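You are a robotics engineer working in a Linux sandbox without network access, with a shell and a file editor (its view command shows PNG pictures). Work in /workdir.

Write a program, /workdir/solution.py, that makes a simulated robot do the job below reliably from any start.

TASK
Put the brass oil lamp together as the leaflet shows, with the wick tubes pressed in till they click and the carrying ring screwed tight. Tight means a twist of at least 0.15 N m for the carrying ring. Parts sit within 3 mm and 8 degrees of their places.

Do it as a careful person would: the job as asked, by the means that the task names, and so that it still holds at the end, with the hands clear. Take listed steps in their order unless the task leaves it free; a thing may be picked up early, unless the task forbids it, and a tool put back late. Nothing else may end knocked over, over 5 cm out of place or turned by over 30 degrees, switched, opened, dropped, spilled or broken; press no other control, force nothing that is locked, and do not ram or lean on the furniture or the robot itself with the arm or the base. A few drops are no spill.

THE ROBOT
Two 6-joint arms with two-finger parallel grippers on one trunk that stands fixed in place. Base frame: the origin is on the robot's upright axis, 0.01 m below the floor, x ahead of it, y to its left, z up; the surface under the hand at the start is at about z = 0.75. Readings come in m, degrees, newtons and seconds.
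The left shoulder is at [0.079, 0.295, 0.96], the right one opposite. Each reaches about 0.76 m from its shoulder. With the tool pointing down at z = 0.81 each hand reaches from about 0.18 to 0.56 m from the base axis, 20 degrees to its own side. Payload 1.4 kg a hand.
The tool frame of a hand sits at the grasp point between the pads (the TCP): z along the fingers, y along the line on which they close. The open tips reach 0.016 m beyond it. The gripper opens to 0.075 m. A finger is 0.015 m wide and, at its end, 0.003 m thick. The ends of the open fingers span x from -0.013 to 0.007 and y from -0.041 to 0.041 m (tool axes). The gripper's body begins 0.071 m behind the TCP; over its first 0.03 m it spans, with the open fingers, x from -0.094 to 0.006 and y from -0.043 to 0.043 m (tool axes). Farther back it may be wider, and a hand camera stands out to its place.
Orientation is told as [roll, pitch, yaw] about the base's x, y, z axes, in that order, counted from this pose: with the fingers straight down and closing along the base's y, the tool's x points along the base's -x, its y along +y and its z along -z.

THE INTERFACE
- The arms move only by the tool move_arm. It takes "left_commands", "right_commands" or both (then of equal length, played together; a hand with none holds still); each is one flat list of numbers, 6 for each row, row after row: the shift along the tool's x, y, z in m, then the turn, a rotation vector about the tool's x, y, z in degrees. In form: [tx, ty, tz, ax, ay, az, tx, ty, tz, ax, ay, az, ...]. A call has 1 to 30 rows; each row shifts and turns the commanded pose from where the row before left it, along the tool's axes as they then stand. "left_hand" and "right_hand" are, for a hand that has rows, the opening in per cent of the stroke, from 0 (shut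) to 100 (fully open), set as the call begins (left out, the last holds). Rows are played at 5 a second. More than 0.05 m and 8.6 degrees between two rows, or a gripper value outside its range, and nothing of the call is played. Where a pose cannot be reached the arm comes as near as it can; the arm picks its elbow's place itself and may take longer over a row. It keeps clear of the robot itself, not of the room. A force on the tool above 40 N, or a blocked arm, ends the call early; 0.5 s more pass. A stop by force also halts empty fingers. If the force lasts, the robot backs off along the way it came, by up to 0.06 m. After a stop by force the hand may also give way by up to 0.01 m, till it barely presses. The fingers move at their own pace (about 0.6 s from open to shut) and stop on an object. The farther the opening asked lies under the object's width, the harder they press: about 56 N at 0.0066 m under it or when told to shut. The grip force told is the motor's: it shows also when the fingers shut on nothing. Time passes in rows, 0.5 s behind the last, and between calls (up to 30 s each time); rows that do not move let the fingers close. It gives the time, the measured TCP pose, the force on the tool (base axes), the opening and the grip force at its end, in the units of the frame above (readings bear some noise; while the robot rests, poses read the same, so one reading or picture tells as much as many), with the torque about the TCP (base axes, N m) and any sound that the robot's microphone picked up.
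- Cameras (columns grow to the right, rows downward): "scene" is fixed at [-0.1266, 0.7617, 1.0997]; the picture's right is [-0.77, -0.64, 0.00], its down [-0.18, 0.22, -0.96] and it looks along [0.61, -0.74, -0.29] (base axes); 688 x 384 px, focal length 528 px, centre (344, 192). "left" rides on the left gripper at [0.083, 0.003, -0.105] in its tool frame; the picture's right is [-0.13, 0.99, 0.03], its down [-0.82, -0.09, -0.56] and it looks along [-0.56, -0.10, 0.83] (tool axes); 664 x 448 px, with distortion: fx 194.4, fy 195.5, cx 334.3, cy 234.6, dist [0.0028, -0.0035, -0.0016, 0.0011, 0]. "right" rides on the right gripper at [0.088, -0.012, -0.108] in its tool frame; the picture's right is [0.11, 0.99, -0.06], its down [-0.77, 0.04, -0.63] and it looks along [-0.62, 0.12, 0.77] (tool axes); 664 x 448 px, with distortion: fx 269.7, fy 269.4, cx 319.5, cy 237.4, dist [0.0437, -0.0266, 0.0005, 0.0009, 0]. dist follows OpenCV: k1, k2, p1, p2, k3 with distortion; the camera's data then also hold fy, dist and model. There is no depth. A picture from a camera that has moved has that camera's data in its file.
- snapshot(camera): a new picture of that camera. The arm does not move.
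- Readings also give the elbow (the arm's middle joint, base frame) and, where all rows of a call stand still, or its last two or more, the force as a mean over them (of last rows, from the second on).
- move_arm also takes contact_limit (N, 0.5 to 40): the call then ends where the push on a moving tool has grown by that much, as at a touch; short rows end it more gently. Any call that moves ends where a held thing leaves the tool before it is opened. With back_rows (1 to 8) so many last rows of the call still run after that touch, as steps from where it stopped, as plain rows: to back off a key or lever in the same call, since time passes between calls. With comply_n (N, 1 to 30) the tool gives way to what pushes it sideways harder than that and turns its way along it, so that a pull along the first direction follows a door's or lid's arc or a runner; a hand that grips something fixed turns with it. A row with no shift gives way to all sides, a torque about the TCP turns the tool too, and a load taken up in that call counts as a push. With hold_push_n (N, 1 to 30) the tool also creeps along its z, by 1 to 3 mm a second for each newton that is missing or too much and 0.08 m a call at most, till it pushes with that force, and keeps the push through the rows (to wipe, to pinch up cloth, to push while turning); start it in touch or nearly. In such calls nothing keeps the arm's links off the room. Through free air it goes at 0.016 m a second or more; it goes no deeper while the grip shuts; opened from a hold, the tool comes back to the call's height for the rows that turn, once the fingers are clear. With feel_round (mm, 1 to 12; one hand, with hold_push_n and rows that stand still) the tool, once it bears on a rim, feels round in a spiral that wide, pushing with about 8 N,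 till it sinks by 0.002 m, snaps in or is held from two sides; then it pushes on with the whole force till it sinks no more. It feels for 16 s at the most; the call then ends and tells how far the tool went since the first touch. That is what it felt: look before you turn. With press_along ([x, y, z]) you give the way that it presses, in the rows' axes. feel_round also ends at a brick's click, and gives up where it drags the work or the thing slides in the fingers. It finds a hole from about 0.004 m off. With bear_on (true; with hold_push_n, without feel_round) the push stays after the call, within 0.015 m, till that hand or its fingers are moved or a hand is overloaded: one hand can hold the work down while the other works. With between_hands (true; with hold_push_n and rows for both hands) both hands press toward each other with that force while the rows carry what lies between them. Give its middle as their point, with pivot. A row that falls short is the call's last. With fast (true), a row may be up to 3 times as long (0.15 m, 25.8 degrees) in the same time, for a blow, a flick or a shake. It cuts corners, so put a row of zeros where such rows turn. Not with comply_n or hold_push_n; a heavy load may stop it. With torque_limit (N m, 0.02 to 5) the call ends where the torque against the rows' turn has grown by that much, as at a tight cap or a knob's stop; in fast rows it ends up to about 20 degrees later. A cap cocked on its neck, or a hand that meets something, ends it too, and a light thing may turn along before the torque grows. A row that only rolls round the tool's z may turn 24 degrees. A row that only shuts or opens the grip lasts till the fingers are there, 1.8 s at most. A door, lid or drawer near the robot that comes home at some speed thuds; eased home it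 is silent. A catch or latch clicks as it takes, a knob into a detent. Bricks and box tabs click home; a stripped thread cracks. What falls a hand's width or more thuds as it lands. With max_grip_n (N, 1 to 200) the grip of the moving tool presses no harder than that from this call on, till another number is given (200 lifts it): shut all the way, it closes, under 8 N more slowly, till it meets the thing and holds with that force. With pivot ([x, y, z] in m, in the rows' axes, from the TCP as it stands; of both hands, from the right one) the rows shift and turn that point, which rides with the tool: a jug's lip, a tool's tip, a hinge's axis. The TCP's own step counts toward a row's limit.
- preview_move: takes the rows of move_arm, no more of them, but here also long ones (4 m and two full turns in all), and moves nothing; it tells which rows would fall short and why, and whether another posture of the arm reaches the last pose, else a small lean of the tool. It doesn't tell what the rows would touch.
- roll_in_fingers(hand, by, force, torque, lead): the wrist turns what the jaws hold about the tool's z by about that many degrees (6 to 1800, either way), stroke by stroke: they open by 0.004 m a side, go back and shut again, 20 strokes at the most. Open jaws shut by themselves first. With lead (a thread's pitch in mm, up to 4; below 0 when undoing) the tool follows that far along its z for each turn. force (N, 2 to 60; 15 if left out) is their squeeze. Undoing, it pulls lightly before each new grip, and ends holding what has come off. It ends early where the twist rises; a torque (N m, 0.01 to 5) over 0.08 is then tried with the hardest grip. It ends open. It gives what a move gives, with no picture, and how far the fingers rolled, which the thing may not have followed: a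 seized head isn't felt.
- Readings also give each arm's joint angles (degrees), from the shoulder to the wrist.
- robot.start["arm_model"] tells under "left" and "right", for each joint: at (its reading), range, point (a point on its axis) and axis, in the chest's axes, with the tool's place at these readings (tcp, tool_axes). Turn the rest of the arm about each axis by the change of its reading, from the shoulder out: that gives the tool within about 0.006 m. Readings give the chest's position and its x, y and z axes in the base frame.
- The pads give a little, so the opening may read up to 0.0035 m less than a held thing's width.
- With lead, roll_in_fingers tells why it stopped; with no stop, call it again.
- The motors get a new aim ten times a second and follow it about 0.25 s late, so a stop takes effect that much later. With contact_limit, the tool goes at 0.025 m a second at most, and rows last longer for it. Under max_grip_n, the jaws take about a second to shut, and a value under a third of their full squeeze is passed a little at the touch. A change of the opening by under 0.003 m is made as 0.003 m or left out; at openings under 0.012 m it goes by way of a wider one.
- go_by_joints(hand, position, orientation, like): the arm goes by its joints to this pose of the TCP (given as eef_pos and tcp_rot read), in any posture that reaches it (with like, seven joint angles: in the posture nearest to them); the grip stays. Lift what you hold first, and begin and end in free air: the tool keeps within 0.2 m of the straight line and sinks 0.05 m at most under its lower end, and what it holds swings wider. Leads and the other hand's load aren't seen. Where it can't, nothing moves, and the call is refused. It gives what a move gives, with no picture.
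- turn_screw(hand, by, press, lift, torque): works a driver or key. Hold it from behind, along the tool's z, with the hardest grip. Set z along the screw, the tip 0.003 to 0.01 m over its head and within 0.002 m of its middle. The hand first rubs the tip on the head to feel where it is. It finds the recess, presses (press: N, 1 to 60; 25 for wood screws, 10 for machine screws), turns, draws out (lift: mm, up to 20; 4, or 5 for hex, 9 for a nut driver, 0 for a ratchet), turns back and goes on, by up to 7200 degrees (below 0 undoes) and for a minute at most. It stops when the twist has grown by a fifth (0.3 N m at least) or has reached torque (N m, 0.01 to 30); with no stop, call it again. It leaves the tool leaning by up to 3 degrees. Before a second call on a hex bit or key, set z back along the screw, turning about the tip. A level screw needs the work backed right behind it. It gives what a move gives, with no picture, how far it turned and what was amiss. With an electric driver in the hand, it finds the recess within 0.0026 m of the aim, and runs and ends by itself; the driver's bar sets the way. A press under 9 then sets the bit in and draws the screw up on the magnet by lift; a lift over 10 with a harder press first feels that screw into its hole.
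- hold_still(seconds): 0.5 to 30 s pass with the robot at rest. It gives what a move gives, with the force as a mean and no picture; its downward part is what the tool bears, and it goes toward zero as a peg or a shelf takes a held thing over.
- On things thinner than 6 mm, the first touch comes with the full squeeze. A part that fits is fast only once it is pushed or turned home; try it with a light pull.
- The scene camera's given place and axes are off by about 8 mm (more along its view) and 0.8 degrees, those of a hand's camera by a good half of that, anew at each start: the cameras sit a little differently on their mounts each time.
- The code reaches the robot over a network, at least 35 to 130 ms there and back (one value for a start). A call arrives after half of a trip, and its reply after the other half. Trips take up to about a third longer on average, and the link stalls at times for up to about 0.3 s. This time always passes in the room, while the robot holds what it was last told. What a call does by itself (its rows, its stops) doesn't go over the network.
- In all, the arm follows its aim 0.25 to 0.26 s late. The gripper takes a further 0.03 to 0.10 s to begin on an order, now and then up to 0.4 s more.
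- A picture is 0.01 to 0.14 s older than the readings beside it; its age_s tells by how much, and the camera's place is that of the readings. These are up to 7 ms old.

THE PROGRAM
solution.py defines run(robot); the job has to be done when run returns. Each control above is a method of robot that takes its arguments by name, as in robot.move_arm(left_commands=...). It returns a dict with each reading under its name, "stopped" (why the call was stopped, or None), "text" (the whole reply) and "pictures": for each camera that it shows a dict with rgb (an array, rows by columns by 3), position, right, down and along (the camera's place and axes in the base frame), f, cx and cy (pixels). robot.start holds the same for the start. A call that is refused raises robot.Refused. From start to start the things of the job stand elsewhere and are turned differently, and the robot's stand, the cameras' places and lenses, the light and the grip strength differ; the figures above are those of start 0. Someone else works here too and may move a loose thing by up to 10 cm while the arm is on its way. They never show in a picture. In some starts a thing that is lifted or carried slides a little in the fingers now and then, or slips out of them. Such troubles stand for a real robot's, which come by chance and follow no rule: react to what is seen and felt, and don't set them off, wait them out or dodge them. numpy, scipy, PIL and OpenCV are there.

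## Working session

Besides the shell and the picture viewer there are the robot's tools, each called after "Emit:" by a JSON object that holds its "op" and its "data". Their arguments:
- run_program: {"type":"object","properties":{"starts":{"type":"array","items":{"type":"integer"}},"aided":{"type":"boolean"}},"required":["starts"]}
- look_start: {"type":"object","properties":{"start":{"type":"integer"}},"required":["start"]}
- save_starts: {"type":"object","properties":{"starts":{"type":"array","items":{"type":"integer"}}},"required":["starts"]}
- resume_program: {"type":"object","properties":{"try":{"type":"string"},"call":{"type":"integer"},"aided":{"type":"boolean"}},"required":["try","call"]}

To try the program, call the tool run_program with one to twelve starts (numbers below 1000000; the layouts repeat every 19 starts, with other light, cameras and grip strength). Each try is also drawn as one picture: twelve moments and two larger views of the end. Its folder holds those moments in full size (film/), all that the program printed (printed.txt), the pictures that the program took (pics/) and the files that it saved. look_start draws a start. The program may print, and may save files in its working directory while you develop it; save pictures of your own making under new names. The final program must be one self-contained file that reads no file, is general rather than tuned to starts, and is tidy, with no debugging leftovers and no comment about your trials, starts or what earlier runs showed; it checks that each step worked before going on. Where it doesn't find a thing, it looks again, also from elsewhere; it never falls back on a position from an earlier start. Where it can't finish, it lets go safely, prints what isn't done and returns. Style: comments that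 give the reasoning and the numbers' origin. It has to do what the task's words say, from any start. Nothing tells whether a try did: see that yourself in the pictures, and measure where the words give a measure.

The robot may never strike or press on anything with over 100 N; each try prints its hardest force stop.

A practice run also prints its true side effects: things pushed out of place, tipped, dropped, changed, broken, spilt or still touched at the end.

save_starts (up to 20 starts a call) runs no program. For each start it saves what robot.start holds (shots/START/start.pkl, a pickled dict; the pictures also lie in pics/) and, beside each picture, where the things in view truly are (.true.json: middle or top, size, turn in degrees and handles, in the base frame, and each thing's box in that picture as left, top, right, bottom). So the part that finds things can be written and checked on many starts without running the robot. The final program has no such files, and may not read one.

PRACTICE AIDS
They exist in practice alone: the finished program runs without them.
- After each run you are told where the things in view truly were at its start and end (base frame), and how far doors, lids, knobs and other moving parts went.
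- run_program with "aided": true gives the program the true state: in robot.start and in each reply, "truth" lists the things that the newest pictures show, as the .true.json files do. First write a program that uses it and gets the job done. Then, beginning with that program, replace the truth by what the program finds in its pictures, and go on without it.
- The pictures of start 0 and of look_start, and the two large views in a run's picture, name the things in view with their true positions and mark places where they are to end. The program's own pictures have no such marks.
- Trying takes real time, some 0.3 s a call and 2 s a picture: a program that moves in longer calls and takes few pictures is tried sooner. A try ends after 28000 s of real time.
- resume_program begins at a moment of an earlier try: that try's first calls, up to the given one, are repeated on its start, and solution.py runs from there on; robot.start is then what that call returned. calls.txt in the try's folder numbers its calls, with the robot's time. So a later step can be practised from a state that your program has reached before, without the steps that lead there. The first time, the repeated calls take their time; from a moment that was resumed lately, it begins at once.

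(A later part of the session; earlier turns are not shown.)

```bash
cd /workdir && cat src/10_geometry.py src/20_kinematics.py src/25_solids.py
```

```text
import copy
import functools
import itertools

import cv2
import numpy as np
from scipy import ndimage, sparse
from scipy.spatial import ConvexHull, cKDTree
from scipy.spatial.transform import Rotation

rad, deg, norm = np.radians, np.degrees, np.linalg.norm
X, Y, Z = np.eye(3)
MM = 0.001


class Failed(Exception):
    """A step did not work; the text says why."""


# ---------------------------------------------------------------- geometry
# A pose is a 4 by 4 matrix. Most helpers also take whole arrays of them.

def unit(v):
    return np.asarray(v, float) / np.maximum(norm(v, axis=-1, keepdims=True), 1e-12)


def cross(a, b):
    """np.cross without its overhead, for the inner loops."""
    return a[..., [1, 2, 0]] * b[..., [2, 0, 1]] - a[..., [2, 0, 1]] * b[..., [1, 2, 0]]


def spin(axis, angle):
    """The turn by an angle about a unit axis, as a pose."""
    K = np.zeros(np.shape(axis)[:-1] + (4, 4))
    K[..., :3, :3] = cross(np.eye(3), np.asarray(axis)[..., None, :])
    angle = np.asarray(angle)[..., None, None]
    return np.eye(4) + np.sin(angle) * K + (1 - np.cos(angle)) * (K @ K)


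def rot(vector):
    return spin(unit(vector), norm(vector, axis=-1))[..., :3, :3]


def rotvec(R):
    return Rotation.from_matrix(R).as_rotvec()


def pose(p=(0, 0, 0), R=np.eye(3)):
    T = np.zeros(np.broadcast_shapes(np.shape(p)[:-1], np.shape(R)[:-2]) + (4, 4))
    T[..., :3, :3], T[..., :3, 3], T[..., 3, 3] = R, p, 1
    return T


def inv(T):
    R = np.swapaxes(T[..., :3, :3], -1, -2)
    return pose(-(R @ T[..., :3, 3:])[..., 0], R)


def apply(T, points):
    """One point, or each row of points, moved by each pose."""
    points = np.asarray(points, float)
    shift = T[..., None, :3, 3] if points.ndim > 1 else T[..., :3, 3]
    return points @ np.swapaxes(T[..., :3, :3], -1, -2) + shift


def shifted(T, shift):
    return pose(shift) @ T


def nudged(T, step):
    """T after a shift step[:3] and a turn step[3:] about its own origin."""
    return pose(T[..., :3, 3] + step[..., :3], rot(step[..., 3:]) @ T[..., :3, :3])


def step_between(A, B):
    """The step with which nudged() takes A to B."""
    return np.r_[B[:3, 3] - A[:3, 3], rotvec(B[:3, :3] @ A[:3, :3].T)]


def turned(T, vector, about):
    return pose(about, rot(vector)) @ pose(-np.asarray(about)) @ T


def swing(a, b):
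    """The shortest turn, as a vector, that takes direction a to direction b."""
    axis = np.cross(a, b)
    return unit(axis + 1e-9 * np.cross(a, X + 0.3 * Y)) * np.arctan2(norm(axis), np.dot(a, b))


def heading(angle):
    return np.stack([np.cos(angle), np.sin(angle), 0 * np.asarray(angle)], -1)


def azimuth(v):
    return np.arctan2(v[..., 1], v[..., 0])


def wrap(angle, period=2 * np.pi):
    return (angle + period / 2) % period - period / 2


def compass(count):
    return np.arange(count) * 2 * np.pi / count


def grid(*ranges):
    """Every combination of the ranges' values, one in each row."""
    return np.stack(np.meshgrid(*ranges, indexing="ij"), -1).reshape(-1, len(ranges)).astype(float)
# -------------------------------------------------------------- kinematics

DOWN = np.diag([-1.0, 1.0, -1.0])   # the tool's axes at orientation [0, 0, 0]
MOVING = [0, 1, 3, 4, 5, 6]         # the third of the seven joints is locked
STROKE = 0.075
PARK = rad([-38, -5, 97, 78, 90, 0])   # high and to the arm's own side
JOINT_COST = np.array([1, 1, 0.8, 0.5, 0.5, 0.4])

# How the true arm differs from its readings: (usual value, spread) in rad, m
# and N m. The calibration finds this robot's own values.
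ERRORS = {
    "zero": ([0] * 6, [.005, .006, .006, .06, .05, .06]),                   # each joint's
    "mount": ([0] * 6, [.004] * 3 + [.006] * 3),                            # the camera's
    "flex": ([0, .0007, .0003, .0053, .0125, 0], [0, .0002, .0005, .001, .002, 0]),
    "play": ([.0028, .001, .0005, .0008, .0015, .0012], [.0003] + [.0002] * 5),
    "flop": ([0, .002, 0, .0018, .0007, 0], [0, 0, 0, .0003, .0003, 0]),    # play taken up by weight
    "base": ([0] * 6, [.01] * 3 + [.012] * 3),                              # the whole arm's
}
ERROR_MEAN, ERROR_SPREAD = (np.array([e[k] for e in ERRORS.values()], float) for k in (0, 1))


def hand_pose(place, toward, lean, roll=0.0):
    """Fingers leaning from straight down toward an azimuth, the camera behind and below."""
    return pose(place) @ spin(Z, toward) @ spin(-Y, lean) @ pose(R=DOWN) @ spin(Z, roll)


class Kinematics:
    """One arm's geometry, as read and as it truly is. Lengths are those of its arm_model."""

    UPPER, FORE, CRANK, WRIST, TOOL, ASIDE = 0.264, 0.245, 0.06, 0.074, 0.1663, 0.044
    FLANGE = np.array([[0, 0, 1.0], [0, 1, 0], [-1, 0, 0]])

    def __init__(self, name, start):
        model = start["arm_model"][name]
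        self.name = name
        self.sign = np.sign(model["axis"][0][2])
        self.root = np.r_[model["point"][0][:2], 0] + np.round(start["chest position"], 3)
        self.low, self.high = rad(model["range"])[MOVING].T
        self.errors = ERROR_MEAN.copy()
        self.level = np.eye(4)   # from the calibration's frame to one whose z is square to the table
        self.mount = inv(self.read_pose(start)) @ picture_pose(start["pictures"][name])

    def read_pose(self, reply):
        R = Rotation.from_euler("xyz", reply[self.name + "_tcp_rot"], degrees=True).as_matrix()
        return pose(reply[self.name + "_eef_pos"], R @ DOWN)

    def read_joints(self, reply):
        """The joint readings (told to 0.1 degrees) sharpened by the tool's (to 0.1 mm)."""
        q = rad(reply[self.name + "_joint angles"])[MOVING]
        weight = 1 / np.repeat([1e-4, 7e-4], 3) ** 2
        J = self.jacobian(q)
        miss = step_between(self.forward(q), self.read_pose(reply))
        return q + np.linalg.solve(J.T * weight @ J + np.eye(6) / 5.5e-4 ** 2, J.T @ (weight * miss))

    def chain(self, q):
        """A point on each joint's axis, these axes, and the tool's pose."""
        s = self.sign
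        local = np.array([s * Z, Y, Y, Y, -s * Z, s * X])
        links = spin(local, q - np.array([0, 0, 1, 0, 1, 0]) * np.pi / 2)
        links[..., :3, 3] = [self.root, 0.02 * X, self.UPPER * Z, (self.FORE, 0, self.CRANK), self.WRIST * X, 0 * X]
        for k in range(1, 6):
            links[..., k, :, :] = links[..., k - 1, :, :] @ links[..., k, :, :]
        tool = links[..., 5, :, :] @ pose((self.TOOL, 0, -self.ASIDE), self.FLANGE)
        return links[..., :3, 3], (links[..., :3, :3] @ local[..., None])[..., 0], tool

    def forward(self, q):
        return self.chain(q)[2]

    def jacobian(self, q, point=(0, 0, 0)):
        """How a point of the tool shifts, and the tool turns, with each joint."""
        points, axes, T = self.chain(q)
        return np.swapaxes(np.concatenate([cross(axes, apply(T, [point]) - points), axes], -1), -1, -2)

    def inverse(self, T):
        """Joint angles (elbow up) of a faultless arm for a pose; NaN beyond its length."""
        s = self.sign
        wrist = apply(T, (-self.ASIDE, 0, -self.TOOL)) - self.root
        turn = azimuth(wrist)
        T = spin(Z, -turn) @ T
        dip, side = np.arctan2(-T[..., 2, 2], T[..., 0, 2]), np.arcsin(np.clip(T[..., 1, 2], -1, 1))
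        out = norm(wrist[..., :2], axis=-1) - 0.02 - self.WRIST * np.cos(dip)
        up = wrist[..., 2] + self.WRIST * np.sin(dip)
        fore = np.hypot(self.FORE, self.CRANK)
        c = (out ** 2 + up ** 2 - self.UPPER ** 2 - fore ** 2) / (2 * self.UPPER * fore)
        bend = np.arccos(np.where(np.abs(c) <= 1, c, np.nan))
        q2 = np.arctan2(out, up) - np.arctan2(fore * np.sin(bend), self.UPPER + fore * c)
        q3 = bend + np.arctan2(self.CRANK, self.FORE)
        roll = spin(Z, -side) @ spin(Y, -dip) @ T
        return np.stack([s * turn, q2, q3, dip - q2 - q3 + np.pi / 2, np.pi / 2 - s * side,
                         s * np.arctan2(roll[..., 2, 1], roll[..., 1, 1])], -1)

    def gravity(self, q):
        """The joints' torques from the links' weights (kg, typical of an arm of this size)."""
        points, axes, T = self.chain(q)
        masses = np.array([1.47, 0.98, 0.47, 0.4, 0.6])
        ends = np.concatenate([points[..., 2:5, :], points[..., 4:, :] + 0.1 * T[..., None, :3, 2]], -2)
        centres = points[..., 1:, :] + np.c_[[.5, .5, .8, .35, .75]] * (ends - points[..., 1:, :])
        levers = cross(axes[..., None, :], centres[..., None, :, :] - points[..., None, :])[..., 2]
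        return -9.81 * np.triu(levers, -1) @ masses

    def by_base(self, q):
        """How the whole arm's error shows in the joints: to first order, and 0.14 rad at most."""
        J = self.jacobian(q)
        motion = np.zeros(J.shape) + np.eye(6)
        motion[..., :3, 3:] = cross(self.forward(q)[..., None, :3, 3] - (0.4, 0, 0.9), np.eye(3))
        Jt = np.swapaxes(J, -1, -2)
        effect = np.linalg.solve(Jt @ J + 1e-6 * np.eye(6), Jt @ motion)
        return effect / np.maximum(1, np.abs(effect @ self.errors[5]).max(-1) / 0.14)[..., None, None]

    def offsets(self, q, slack=0.0):
        """True joint angles less the readings q. slack (-1 to 1) is each gear's place in its play."""
        zero, _, flex, play, flop, base = self.errors
        torque = self.gravity(q)
        return zero + flex * torque + flop * np.tanh(torque / 0.02) - play * slack + self.by_base(q) @ base

    def true_pose(self, q, slack=0.0):
        return self.level @ self.forward(q + self.offsets(q, slack))

    def camera_mount(self):
        return nudged(self.mount, self.errors[1])

    def camera_model(self, q, slack, extra=0.0):
        """The camera's true pose, and its derivatives by the errors and by extra joint offsets."""
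        true, mount, torque = q + self.offsets(q, slack) + extra, self.camera_mount(), self.gravity(q)
        tool, J = self.level @ self.forward(true), self.jacobian(true, mount[:3, 3])
        by_errors = np.hstack([J, np.kron(np.eye(2), tool[:3, :3]), J * torque, -J * slack,
                               J * np.tanh(torque / 0.02), J @ self.by_base(q)])
        return tool @ mount, by_errors, J

    def joints_for(self, T, rounds=6):
        """The readings at which the tool is truly at T; NaN beyond the arm's length."""
        q = true = self.inverse(inv(self.level) @ T)
        for _ in range(rounds):
            q = true - self.offsets(np.nan_to_num(q, nan=1.0))
        return q

    def leeway(self, q):
        """How far the joints are from their ends. The elbow's end is taken well short of
        straight (14 degrees), where the arm would lose its way."""
        spare = np.minimum(q - np.maximum(self.low, [-9, -9, rad(26), -9, -9, -9]), self.high - q)
        return np.nan_to_num(spare.min(-1), nan=-1.0)

    def balls(self, q, hand):
        """Centres and radii of the hand's balls, and of some more that fill the links."""
        points, axes, T = self.chain(q + self.offsets(q))
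        shares = np.linspace(0, 1, 7)[:, None]
        elbow, fore, wrist = (points[..., k:k + 1, :] for k in (2, 3, 4))
        links = [elbow + shares * (fore - elbow), wrist - 0.055 * self.sign * axes[..., 4:5, :]]
        centres = np.concatenate([apply(T, hand[:, :3])] + links, -2)
        return apply(self.level, centres), np.r_[hand[:, 3], np.full(8, 0.045)]
# ------------------------------------------------------------------ solids

class Solid:
    """A body made of convex lumps, each given by its corners."""

    def __init__(self, lumps):
        self.lumps = [np.asarray(lump, float) for lump in lumps]
        ends, sides, planes = [], [], []
        for lump in self.lumps:
            hull = ConvexHull(lump)
            face, corner = np.nonzero(hull.neighbors > np.arange(hull.nsimplex)[:, None])
            normals = hull.equations[np.c_[face, hull.neighbors[face, corner]], :3]
            bent = (normals[:, 0] * normals[:, 1]).sum(1) < 1 - 1e-7
            ends.append(lump[hull.simplices[face[:, None], (corner[:, None] + [1, 2]) % 3]][bent])
            sides.append(normals[bent])
            planes.append(np.unique(hull.equations.round(7), axis=0))
        self.ends, self.sides, self.planes = (np.concatenate(a) for a in (ends, sides, planes))
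        self.first = np.cumsum([0] + [len(p) for p in planes[:-1]])
        self.corners = np.vstack(self.lumps)
        self.middle = (self.corners.min(0) + self.corners.max(0)) / 2
        self.radius = norm(self.corners - self.middle, axis=1).max()

    def depth(self, points):
        """How deep points lie in the solid; below zero outside."""
        return -np.maximum.reduceat(points @ self.planes[:, :3].T + self.planes[:, 3], self.first, -1).min(-1)

    def first_hit(self, eye, points, skin=0.0):
        """Where rays from the eye (0) through points (1) enter the solid; inf if they pass it.
        The solid counts as thicker by skin."""
        hit = np.full(len(points), np.inf)
        near = norm(cross(unit(points - eye), self.middle - eye), axis=1) < self.radius + abs(skin)
        slope = np.float32((points[near] - eye) @ self.planes[:, :3].T + 1e-12)
        at = np.float32(skin - self.planes[:, :3] @ eye - self.planes[:, 3]) / slope
        enter = np.maximum.reduceat(np.where(slope < 0, at, 0), self.first, 1)
        leave = np.minimum.reduceat(np.where(slope > 0, at, np.inf), self.first, 1)
        hit[near] = np.where(enter < leave, enter, np.inf).min(1)
        return hit

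    def edges(self, eye, spacing):
        """Points on the rims and sharp creases that face the eye, hidden or not: their places,
        the edges' directions, the outward directions, and which of them are on rims."""
        facing = np.einsum("nka,na->nk", self.sides, eye - self.ends[:, 0]) > 0
        rim = facing[:, 0] != facing[:, 1]
        chosen = np.flatnonzero(rim | facing.all(1) & ((self.sides[:, 0] * self.sides[:, 1]).sum(1) < 0.5))
        along = self.ends[chosen, 1] - self.ends[chosen, 0]
        length = norm(cross(along, unit(eye - self.ends[chosen, 0])), axis=1) + 1e-9
        marks = np.arange(spacing / 2, length.sum(), spacing)
        k = np.searchsorted(length.cumsum(), marks)
        points = self.ends[chosen[k], 1] - along[k] * ((length.cumsum()[k] - marks) / length[k])[:, None]
        return points, unit(along[k]), unit(self.sides[chosen[k]].sum(1)), rim[chosen[k]]

    def surface(self):
        return thinned(np.vstack([face_points(lump) for lump in self.lumps]), 0.003)

    @functools.cache
    def layer(self, gap):
        """Points that lie about this far off its faces, or under them."""
        points = np.vstack([p + gap * unit(p - p.mean(0)) for p in map(face_points, self.lumps)])
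        return points[self.depth(points) < -gap / 2] if gap > 0 else points


def face_points(lump):
    """Points about 3 mm apart on a lump's faces."""
    triangles = lump[ConvexHull(lump).simplices]
    count = min(150, int(norm(triangles - np.roll(triangles, 1, 1), axis=2).max() / 0.002) + 2)
    shares = grid(np.arange(count + 1), np.arange(count + 1)) / count
    shares = np.c_[shares, 1 - shares.sum(1)][shares.sum(1) <= 1]
    return thinned(np.vstack([lump, (shares @ triangles).reshape(-1, 3)]), 0.003)


def thinned(points, spacing):
    cells = np.int64(np.floor(points / spacing)) @ [1, 2 ** 20, 2 ** 40]
    return points[np.unique(cells, return_index=True)[1]]


def picked(points, count):
    return points[np.linspace(0, len(points) - 1, count).astype(int)]


def lathed(*profile):
    """A lump turned about z from pairs of radius and height (mm)."""
    radii, heights = np.reshape(profile, (-1, 2)).T
    circle = heading(compass(4 * int(3 + np.sqrt(radii.max()))))
    return (radii[:, None, None] * circle + heights[:, None, None] * Z).reshape(-1, 3) * MM


def block(xs, ys, zs):
    return grid(xs, ys, zs) * MM


# The gripper in tool axes (mm), measured in the other hand's pictures. A finger is a wedge:
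# at each z it spans from its slanted back edge to x = 6, and has this thickness.
FINGER_Z, FINGER_BACK, FINGER_THICK = np.array(
    [(-66, -94, 25), (-53, -94, 24), (-33, -57, 15.5), (-10, -29, 6.5), (16, -5, 3)], float).T
FINGER = Solid([np.vstack([block((FINGER_BACK[i], 6), (0, FINGER_THICK[i]), [FINGER_Z[i]]) for i in (k, k + 1)])
                for k in range(4)])
FINGERS = FINGER, Solid([lump * (1, -1, 1) for lump in FINGER.lumps])
PALM = Solid([block((-94, 6), (-43, 43), (-65, -87)), lathed(29, -87, 29, -200) - 0.044 * X])
CAMERA = Solid([block((-20, 88), (-5, 5), (-118, -128)), block((74, 102), (-12, 12), (-107, -135))])
STAND = Solid([block((40, 180), (-430, 430), (800, 860))])   # the plate that bears the arms, in the base frame


def hand_solids(tool, opening):
    return [(FINGERS[0], tool @ pose(Y * opening / 2)), (FINGERS[1], tool @ pose(-Y * opening / 2)), (PALM, tool)]


def hand_balls(opening):
    """Balls (x, y, z, radius) that fill the hand, for keeping it clear of things."""
    finger = []
    for z in (14.5, 11, 7, 3, -2, -8, -14, -22, -32, -44, -56):
        r = np.interp(z, FINGER_Z, FINGER_THICK) / 2
        back = np.interp(z, FINGER_Z, FINGER_BACK) + r
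        finger += [(x, 500 * opening + r, z, r) for x in np.linspace(back, 6 - r, int(-back / (2 + r)) + 2)]
    finger = np.array(finger)
    return MM * np.vstack([finger, finger * (1, -1, 1, 1),
                           grid(np.linspace(-85, -3, 5), np.linspace(-34, 34, 5), [-77], [12]),
                           grid([-44], [0], [-110, -140, -175], [32]),
                           grid(np.arange(-5, 70, 10), [0], [-123], [7]), [(88, 0, -121, 17), (-85, 0, -98, 18)]])
```

```bash
cd /workdir && cat src/27_parts.py src/30_view.py src/35_calibration.py
```

```text
# ------------------------------------------------------------------- parts
# Shapes in mm, measured in close-up pictures. Each stands on z = 0 as it does in the lamp.

def bore(radius, top):
    """A hole's mouth, as a plug that stands just proud so that its rim counts as an edge."""
    return lathed(radius, top - 2, radius, top + 0.03)


def piped(*stations):
    """Lumps of a bent bar in the x-z plane, from triples of x, z and radius."""
    ball = unit(np.delete(grid(*[(-1, 0, 1)] * 3), 13, 0)) * 1.04
    ends = [MM * (r * ball + (x, 0, z)) for x, z, r in np.reshape(stations, (-1, 3))]
    return [np.vstack(pair) for pair in zip(ends, ends[1:])]


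def sector(*profile):
    """A sixteenth of a ring whose section is given by pairs of radius and height."""
    return MM * np.array([r * heading(side * np.pi / 16) + z * Z for r, z in np.reshape(profile, (-1, 2)) for side in (-1, 1)])


def repeated(lumps, count):
    return [apply(spin(Z, angle), lump) for angle in compass(count) for lump in lumps]


ROD_TOP, SPOUT, SPOUT_TOP, ARM_END, ARM_END_TOP = 204.8, 61.5, 31.2, 94.2, 17.3
DISH_FLOOR = (10, 10.5, 21, 39, 46, 49, 50), (19.5, 3, 3, 7, 13.7, 13.7, 0)   # radii, and heights there
SHIELD_PLATE = [(x * side, y, z) for x, z in ((9, 17), (22.5, 30), (24.7, 35), (24.7, 55.5), (23, 58), (0.7, 71))
                for side in (-1, 1) for y in (-1.1, 1.1)]
LUMPS = {
    "foot": [lathed(68.5, 0, 69, 4, 60, 7.5), lathed(59.5, 6.6, 57.6, 12.8, 48.6, 15.2, 16.8, 21),
             lathed(16.7, 21, 14.9, 27.2), lathed(3.8, 26, 3.8, 186, 3.5, 202, 2.8, ROD_TOP)],
    "baluster": [lathed(13.8, 0, 13.7, 2.5, 9.2, 5.2), lathed(9, 5.2, 16.2, 12.4, 17.1, 15.7, 16.3, 23.3, 9, 35.3),
                 lathed(8.8, 32, 9.3, 38.6), lathed(9.2, 38.5, 12.8, 41.4, 12.8, 45), bore(4.1, 45)],
    "dish": [lathed(20.8, 0, 37, 4.4, 44.4, 7.7, 49, 13.7), lathed(10.4, 3, 10.4, 19.5), bore(4, 19.5)],
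    "hollow dish": [lathed(20.8, 0, 24, 3), lathed(10.4, 3, 10.4, 19.5)]
    + repeated([sector(20.8, 0, 20.8, 3, 41, 6, 39, 8), sector(41, 6, 39, 8, 46, 13.7, 49, 13.7)], 16),
    "ball": [lathed(9.8, 0, 9.8, 21.5), lathed(9.8, 2, 13.9, 6.3, 13.9, 15.4, 10.5, 19.5), bore(4, 21.5)],
    "font": [lathed(16, 0, 24.9, 7.4, 28.1, 15.2, 28, 26.5, 21.9, 33), lathed(21.7, 31, 21.7, 37.1), bore(4, 37.1)]
    + repeated(piped(26, 12.7, 6.3, 45, 10.2, 5.4, 59, 16.2, 5)
               + [lump + SPOUT * MM * X for lump in (lathed(6, 12.2, 9, 18.2, 9, SPOUT_TOP), bore(4.8, SPOUT_TOP))], 4),
    "lid": [lathed(23.3, 0, 23.5, 2.4, 15.1, 7.6), lathed(16, 7, 14.3, 9.7, 8.8, 11.9),
            lathed(8.8, 10, 8.8, 21.5), bore(4, 21.5)],
    "tube": [lathed(3.7, 0, 4.6, 1.6, 4.6, 11), lathed(8, 9.5, 8, 19.4), lathed(3.5, 18, 3.5, 28.2),
             lathed(2.6, 27, 2.6, 32.2)],
    "cap": [lathed(7.5, 0, 7.5, 13.9, 2.2, 23), lathed(2.2, 22.8, 3.3, 25.2, 2.5, 26.6, 0.7, 27.6)],
    "arm": [lathed(9.8, 24.3, 9.8, 42.1), bore(4, 42.1)]
    + repeated(piped(9, 30.3, 2.7, 37, 31.8, 2.7, 58, 20.8, 2.7, 72, 10.3, 2.7, 78, 8.8, 2.7, 88, 8.8, 2.7)
               + [block((ARM_END - w, ARM_END + w), (-w, w), zs) for w, zs in
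                  ((7, (0, ARM_END_TOP)), (3.8, (15, ARM_END_TOP + 0.03)))], 2),
    "shield": [np.array(SHIELD_PLATE) * MM, block((-9, 9), (-5.4, 5.4), (13, 17)),
               block((-3.4, 3.4), (-3.4, 3.4), (0, 14))],
    "ring": [lathed(9.6, 0, 9.7, 15, 4.8, 21.3)]
    + piped([(15.5 * np.sin(a), 34.9 - 15.5 * np.cos(a), 3.2) for a in np.linspace(0, 2 * np.pi, 17)]),
}
MASS = {"foot": 1.1, "baluster": .2, "dish": .2, "ball": .08, "font": .45, "lid": .09, "tube": .025, "cap": .018,
        "arm": .12, "shield": .05, "ring": .06}


@functools.cache
def shape_of(kind, scale):
    return Solid([lump * scale for lump in LUMPS[kind]])


class Thing:
    """One part of the lamp and where it is believed to be."""

    def __init__(self, kind, T, scale):
        self.kind, self.T, self.scale = kind, T, scale
        self.mass, self.in_hand = MASS[kind] * scale ** 3, None

    @property
    def shape(self):
        return shape_of(self.kind, self.scale)

    @property
    def body(self):
        """The shape as it hides and hinders; for its outline the dish counts as filled."""
        return shape_of("hollow dish" if self.kind == "dish" else self.kind, self.scale)

    @property
    def middle(self):
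        return apply(self.T, self.shape.middle)

    def at(self, x, y, z):
        """Where a point of its shape (mm) is."""
        return apply(self.T, np.array([x, y, z]) * MM * self.scale)

    @property
    def surface(self):
        return apply(self.T, self.body.surface)

    @property
    def lowest(self):
        return apply(self.T, self.shape.corners)[:, 2].min()
# ---------------------------------------------------------------- pictures

def picture_pose(picture):
    u, _, v = np.linalg.svd(np.array([picture[k] for k in ("right", "down", "along")], float).T)
    return pose(picture["position"], u @ v)


def sample(image, pixels):
    """The image's values at any array of pixel positions."""
    flat = np.float32(np.clip(pixels, -9, 2000)).reshape(-1, 2)
    padded = np.resize(flat, (len(flat) // 1024 + 1, 1024, 2))
    values = cv2.remap(image, padded, None, cv2.INTER_LINEAR, borderMode=cv2.BORDER_REPLICATE)
    return np.float32(values.reshape(-1, *image.shape[2:])[:len(flat)]).reshape(pixels.shape[:-1] + image.shape[2:])


class View:
    """One picture and the true pose T of its camera (x right, y down, z along)."""

    def __init__(self, picture, arm=None, q=None, slack=None, opening=STROKE):
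        self.rgb = np.ascontiguousarray(picture["rgb"], np.uint8)
        self.focal = np.array([picture["f"], picture.get("fy", picture["f"])], float)
        self.centre = np.array([picture["cx"], picture["cy"]]) - 0.5   # told from the pixels' corner
        self.dist = np.array(picture.get("dist", np.zeros(5)), float)
        self.size = np.array(self.rgb.shape[1::-1])
        self.arm, self.q, self.slack, self.opening = arm, q, slack, opening
        self.T = arm.camera_model(q, slack)[0] if arm else picture_pose(picture)
        self.bearings = self.descriptors = self.blur = None
        self.other_hand = []

    @property
    def place(self):
        return self.T[:3, 3]

    @property
    def tool(self):
        return self.T @ inv(self.arm.camera_mount())

    @property
    def hands(self):
        return hand_solids(self.tool, self.opening) + getattr(self, "other_hand", [])

    def classify(self):
        """Tells brass and bare table (0 to 255) by their hues against the table's own, which
        takes out the camera's cast. Brass, even where it mirrors the table, lacks blue; wood
        does too, but only by 0.55 of what it has in red."""
        smooth = cv2.GaussianBlur(self.rgb, (0, 0), 0.6)
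        r, g, b = cv2.split(np.log((smooth + np.float32(4)) / np.float32(self.arm.table_colour + 4)))
        red, yellow = r - g, g - b
        brass = np.clip((yellow - 0.55 * np.maximum(red, 0) - 0.08) / 0.12, 0, 1)
        bare = np.clip(np.minimum(np.minimum(0.15 - red, 0.14 - np.abs(yellow)), 0.12 - 0.2 * g) / 0.06, 0, 1)
        # A white gleam is brass too if brass surrounds it.
        count, gleams = cv2.connectedComponents(np.uint8((g > 0.6) & (brass < 0.9)))
        around = cv2.dilate(np.uint16(gleams), np.ones((3, 3), np.uint8))[gleams == 0]
        share = np.bincount(around, brass[gleams == 0], count) / (np.bincount(around, minlength=count) + 1)
        brass[(share > 0.45)[gleams] & (gleams > 0)] = 1
        self.colour, self.bare = np.dstack([smooth, np.uint8(255 * brass)]), np.uint8(255 * bare)

    def panned(self, pixels):
        view = copy.copy(self)
        view.centre = self.centre + pixels
        return view

    def pixels(self, local):
        """Pixels of points in the camera's axes. What is behind it lands far outside."""
        n = local[..., :2] / np.maximum(local[..., 2:], 1e-4)
        k1, k2, p1, p2, _ = self.dist
        inner = n / np.maximum(1, norm(n, axis=-1, keepdims=True) / self.corner())
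        x, y = inner[..., 0], inner[..., 1]
        r2 = x * x + y * y
        skew = np.stack([2 * p1 * x * y + p2 * (r2 + 2 * x * x), p1 * (r2 + 2 * y * y) + 2 * p2 * x * y], -1)
        return (n * (1 + k1 * r2 + k2 * r2 * r2)[..., None] + skew) * self.focal + self.centre

    def corner(self):
        """The distortion's formula holds out to the picture's corners only."""
        return 0.55 * np.hypot(*self.size) / self.focal[0]

    def project(self, points):
        return self.pixels((np.asarray(points, float) - self.place) @ self.T[:3, :3])

    def inside(self, pixels, margin=2):
        return np.all((pixels >= margin) & (pixels <= self.size - 1 - margin), -1)

    def local_rays(self, pixels):
        local = np.ones(np.shape(pixels)[:-1] + (3,))
        local[..., :2] = (pixels - self.centre) / self.focal
        for _ in range(8):
            local[..., :2] += (pixels - self.pixels(local)) / self.focal
        return unit(local)

    def rays(self, pixels):
        return self.local_rays(pixels) @ self.T[:3, :3].T

    def at_height(self, pixels, z):
        rays = self.rays(pixels)
        return self.place + rays * (z - self.place[2]) / np.minimum(rays[..., 2:], -1e-3)

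    def shadow(self, solids, grow=0):
        """Which pixels these solids, each with its pose, cover."""
        mask = np.zeros(self.rgb.shape[:2], np.uint8)
        for solid, T in solids:
            for lump in solid.lumps:
                local = apply(inv(self.T) @ T, lump)
                if local[:, 2].min() > 0.005:
                    cv2.fillConvexPoly(mask, cv2.convexHull(np.int32(16 * self.pixels(local))), 1, shift=4)
        return cv2.dilate(mask, np.ones((2 * grow + 1,) * 2, np.uint8)) > 0

    def own_hand(self, grow):
        return self.shadow(self.hands, grow)

    def find_features(self):
        sift = cv2.SIFT_create(900, contrastThreshold=0.015, enable_precise_upscale=True)
        points, found = sift.detectAndCompute(self.rgb, np.uint8(~self.own_hand(8)))
        found = np.zeros((0, 128), np.float32) if found is None else found
        self.descriptors = np.sqrt(found / np.maximum(found.sum(1, keepdims=True), 1))
        self.bearings = self.local_rays(np.reshape([p.pt for p in points], (-1, 2)))
        # A feature is placed to a quarter of a pixel plus a twentieth of its size.
        self.blur = np.array([0.25 + 0.05 * p.size for p in points]) / self.focal[0]
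# ------------------------------------------------------------- calibration
# The readings are degrees off, but the room stands still: the errors are those
# with which the same features, seen from many postures, fall on the same spots.

def match_pair(a, b, tolerance, ratio):
    """Indices of features of two views that look alike and whose rays nearly meet."""
    likeness = a.descriptors @ b.descriptors.T
    i, j = np.nonzero(likeness > 0.86)
    ra, rb = a.bearings[i] @ a.T[:3, :3].T, b.bearings[j] @ b.T[:3, :3].T
    line = unit(b.place - a.place)
    na, nb = cross(line, ra), cross(line, rb)
    miss = np.abs((na * rb).sum(1)) / np.sqrt((na ** 2 + nb ** 2).sum(1) / 2)
    parallax = np.arccos(np.clip(rb @ line, -1, 1)) - np.arccos(np.clip(ra @ line, -1, 1))
    keep = (miss < tolerance) & ((na * nb).sum(1) > 0) & (parallax > -tolerance) & ((ra * rb).sum(1) > 0.7)
    i, j = i[keep], j[keep]
    distance = np.sqrt(2 - 2 * np.minimum(likeness[i, j], 1))
    keep = np.ones(len(i), bool)
    for index in (i, j):   # tiles repeat: a match has to beat its rivals on both sides
        best, rival = np.full((2, max(likeness.shape)), 0.55)
        np.minimum.at(best, index, distance)
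        np.minimum.at(rival, index, np.where(distance > best[index], distance, 1))
        keep &= distance < ratio * rival[index]
    return i[keep], j[keep]


def rows_to_sparse(values, columns, width):
    rows = np.repeat(np.arange(len(values)), values.shape[1])
    return sparse.csr_matrix((values.ravel(), (rows, columns.ravel())), shape=(len(values), width))


def sighting_terms(places, axes, points, bearings):
    """Misses of points against their bearings, with derivatives by point and camera pose."""
    offset = points - places
    local = np.einsum("...ab,...a->...b", axes, offset)
    seen = local[:, :2] / local[:, 2:]
    by_local = np.concatenate([np.tile(np.eye(2), (len(seen), 1, 1)), -seen[..., None]], 2)
    by_point = by_local / local[:, 2, None, None] @ np.swapaxes(axes, -1, -2)
    by_pose = np.concatenate([-by_point, cross(by_point, offset[:, None])], 2)
    return seen - bearings[:, :2] / bearings[:, 2:], by_point, by_pose


class Landmarks:
    """Features of the room with their places, from which a hand's camera tells its pose."""

    # What the error model leaves unexplained in each joint (rad).
    LEFT_OVER = np.array([.0013, .0007, .0008, .001, .0011, .001])

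    def __init__(self, views, rough):
        self.views = views
        self.arms = list(dict.fromkeys(v.arm for v in views))
        self.extra = np.zeros((len(views), 6))
        for view in views:
            if view.bearings is None:
                view.find_features()
        self.first = np.cumsum([0] + [len(v.blur) for v in views])
        self.owner = np.repeat(np.arange(len(views)), np.diff(self.first))
        self.bearings = np.vstack([v.bearings for v in views])
        self.blur = np.concatenate([v.blur for v in views])
        if rough:   # two cameras, each up to 6 degrees off
            self.fit_pairs(self.match(0.14, 0.72), np.geomspace(0.08, 0.006, 20))
        pairs = self.match(0.02, 0.8)
        misses = self.fit_pairs(pairs, [0.01, 0.01] + [0.005] * 4)
        self.triangulate(pairs[np.abs(misses) < 0.005])
        self.adjust_bundle()
        self.descriptors = np.vstack([v.descriptors for v in views])[self.feature]

    def poses(self, features):
        T = np.array([v.T for v in self.views])[self.owner[features]]
        return T[:, :3, 3], T[:, :3, :3]

    def rays(self, features):
        places, axes = self.poses(features)
        return places, np.einsum("nab,nb->na", axes, self.bearings[features])

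    def match(self, tolerance, ratio):
        pairs = [np.zeros((0, 2), int)]
        for (m, a), (n, b) in itertools.combinations(enumerate(self.views), 2):
            if 0.02 < norm(a.place - b.place) < 0.45:
                i, j = match_pair(a, b, tolerance, ratio)
                if len(i) >= 6:
                    pairs.append(np.c_[self.first[m] + i, self.first[n] + j])
        pairs = np.vstack(pairs)
        if len(pairs) < 200:
            raise Failed("too few features in the pictures to calibrate the arms")
        return pairs

    def improve(self, hessian, gradient):
        """A Gauss-Newton step on the arms' errors, from the cost's derivatives by the views' poses."""
        count, spread = len(self.views), ERROR_SPREAD.ravel()
        shared = len(spread) * len(self.arms)
        D = np.zeros((count, 6, shared + 6 * count))
        for k, view in enumerate(self.views):
            _, by_errors, J = view.arm.camera_model(view.q, view.slack, self.extra[k])
            at = len(spread) * self.arms.index(view.arm)
            D[k, :, at:at + len(spread)] = by_errors * spread
            D[k, :, shared + 6 * k:shared + 6 * k + 6] = J * self.LEFT_OVER
        D = D.reshape(6 * count, -1)
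        now = np.r_[np.ravel([(a.errors - ERROR_MEAN) / np.maximum(ERROR_SPREAD, 1e-9) for a in self.arms]),
                    np.ravel(self.extra / self.LEFT_OVER)]
        hessian, gradient = D.T @ hessian @ D + np.eye(len(now)), D.T @ gradient + now
        for k, arm in enumerate(self.arms):   # over the work, the fingertips are only some millimetres off
            q = arm.inverse(hand_pose((0.38, arm.root[1] / 2, 0.82), 0, 0))
            camera, by_errors, _ = arm.camera_model(q, 0.0)
            tip = arm.true_pose(q)[:3, 3]
            by_errors[:, 6:12] = 0
            A = (by_errors[:3] + np.cross(by_errors[3:].T, tip - camera[:3, 3]).T) * spread / 0.003
            own = slice(k * len(spread), (k + 1) * len(spread))
            hessian[own, own] += A.T @ A
            gradient[own] += A.T @ (tip - arm.forward(q)[:3, 3]) / 0.003
        step = -np.linalg.solve(hessian, gradient)
        for arm, change in zip(self.arms, step[:shared].reshape((-1,) + ERROR_SPREAD.shape)):
            arm.errors = arm.errors + change * ERROR_SPREAD
        self.extra += step[shared:].reshape(-1, 6) * self.LEFT_OVER
        for view, extra in zip(self.views, self.extra):
            view.T = view.arm.camera_model(view.q, view.slack, extra)[0]
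        return D @ step

    def fit_pairs(self, pairs, scales):
        """Makes the rays of matched features meet, heeding ever fewer that miss widely."""
        columns = (6 * self.owner[pairs][..., None] + np.arange(6)).reshape(-1, 12)
        for scale in scales:
            (pa, a), (pb, b) = self.rays(pairs[:, 0]), self.rays(pairs[:, 1])
            line = pb - pa
            size = np.sqrt((cross(line, a) ** 2 + cross(line, b) ** 2).sum(1, keepdims=True) / 2)
            miss = (cross(a, b) * line).sum(1, keepdims=True) / size
            by_line = cross(a, b) / size - miss * line / (line ** 2).sum(1, keepdims=True)
            weight = 1 / (1 + (miss / scale) ** 2) / scale
            J = np.c_[-by_line, cross(a, cross(b, line)) / size, by_line, cross(b, cross(line, a)) / size]
            J = rows_to_sparse(J * weight, columns, 6 * len(self.views))
            self.improve((J.T @ J).toarray(), J.T @ (miss * weight)[:, 0])
        return miss[:, 0]

    def triangulate(self, pairs):
        links = sparse.csr_matrix((np.ones(len(pairs)), pairs.T), shape=(len(self.owner),) * 2)
        links = (links + links.T).tocsr()
        degree = np.diff(links.indptr)
        places, rays = self.rays(np.arange(len(degree)))
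        free, points, tracks = degree > 0, [], []
        for seed in np.argsort(-degree)[:np.sum(degree > 1)]:
            if not free[seed]:
                continue
            track = links[seed].indices
            track = np.union1d(track, links[track].indices)
            track = track[free[track]]
            across = np.eye(3) - rays[track, :, None] * rays[track, None]
            miss = np.zeros(len(track))
            for _ in range(6):
                weighted = across / (1 + (miss / 0.004) ** 2)[:, None, None]
                point = np.linalg.solve(weighted.sum(0) + 1e-10 * np.eye(3),
                                        np.einsum("nab,nb->a", weighted, places[track]))
                miss = norm(unit(point - places[track]) - rays[track], axis=1)
            track = track[miss < 0.008]
            if len(track) >= 3 and (rays[track] @ rays[track].T).min() < 0.99:
                free[track] = False
                points.append(point)
                tracks.append(track)
        if len(points) < 50:
            raise Failed("too few features in the pictures to calibrate the arms")
        self.points, self.feature = np.array(points), np.concatenate(tracks)
        self.point_of = np.repeat(np.arange(len(tracks)), [len(t) for t in tracks])

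    def adjust_bundle(self):
        blur = self.blur[self.feature]
        pose_columns = np.repeat(6 * self.owner[self.feature, None] + np.arange(6), 2, 0)
        point_columns = np.repeat(3 * self.point_of[:, None] + np.arange(3), 2, 0)
        count = len(self.points)
        for _ in range(6):
            miss, by_point, by_pose = sighting_terms(*self.poses(self.feature), self.points[self.point_of],
                                                     self.bearings[self.feature])
            weight = 1 / np.sqrt(blur ** 2 + (miss ** 2).sum(1) / 2)[:, None]
            by_point, by_pose, miss = by_point * weight[..., None], by_pose * weight[..., None], miss * weight
            A = rows_to_sparse(by_pose.reshape(-1, 6), pose_columns, 6 * len(self.views))
            B = rows_to_sparse(by_point.reshape(-1, 3), point_columns, 3 * count)
            blocks = np.tile(10 * np.eye(3), (count, 1, 1))
            np.add.at(blocks, self.point_of, np.swapaxes(by_point, 1, 2) @ by_point)
            self.doubt = np.linalg.inv(blocks)
            doubt = sparse.bsr_matrix((self.doubt, np.arange(count), np.arange(count + 1)))
            mixed, pull = A.T @ B, B.T @ miss.ravel()
            step = self.improve((A.T @ A - mixed @ doubt @ mixed.T).toarray(),
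                                A.T @ miss.ravel() - mixed @ (doubt @ pull))
            self.points -= (doubt @ (pull + mixed.T @ step)).reshape(-1, 3)

    def locate(self, view):
        """Corrects a new view's pose by the landmarks; returns the correction of each joint."""
        view.find_features()
        expected = unit(apply(inv(view.T), self.points))[self.point_of]
        near = cKDTree(expected).sparse_distance_matrix(cKDTree(view.bearings), 0.025, output_type="ndarray")
        likeness = (self.descriptors[near["i"]] * view.descriptors[near["j"]]).sum(1)
        near = near[np.argsort(-likeness)[:np.sum(likeness > 0.9)]]
        near = near[np.unique(near["j"], return_index=True)[1]]
        index, feature = self.point_of[near["i"]], near["j"]
        extra = np.zeros(6)
        for slackness in (8, 4, 2, 1.5, 1.5, 1.5) if len(index) >= 10 else ():
            T, _, J = view.arm.camera_model(view.q, view.slack, extra)
            miss, by_point, by_pose = sighting_terms(T[:3, 3], T[:3, :3], self.points[index], view.bearings[feature])
            variance = view.blur[feature] ** 2 + np.einsum("nia,nab,nib->n", by_point, self.doubt[index], by_point)
            weight = 1 / np.sqrt(variance) / (1 + (miss ** 2).sum(1) / variance / slackness ** 2)
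            A = (by_pose * weight[:, None, None]).reshape(-1, 6) @ J
            prior = 1 / (1.5 * self.LEFT_OVER) ** 2
            extra -= np.linalg.solve(A.T @ A + np.diag(prior), A.T @ (miss * weight[:, None]).ravel() + prior * extra)
        view.T = view.arm.camera_model(view.q, view.slack, extra)[0]
        view.support = len(index)
        return extra
```

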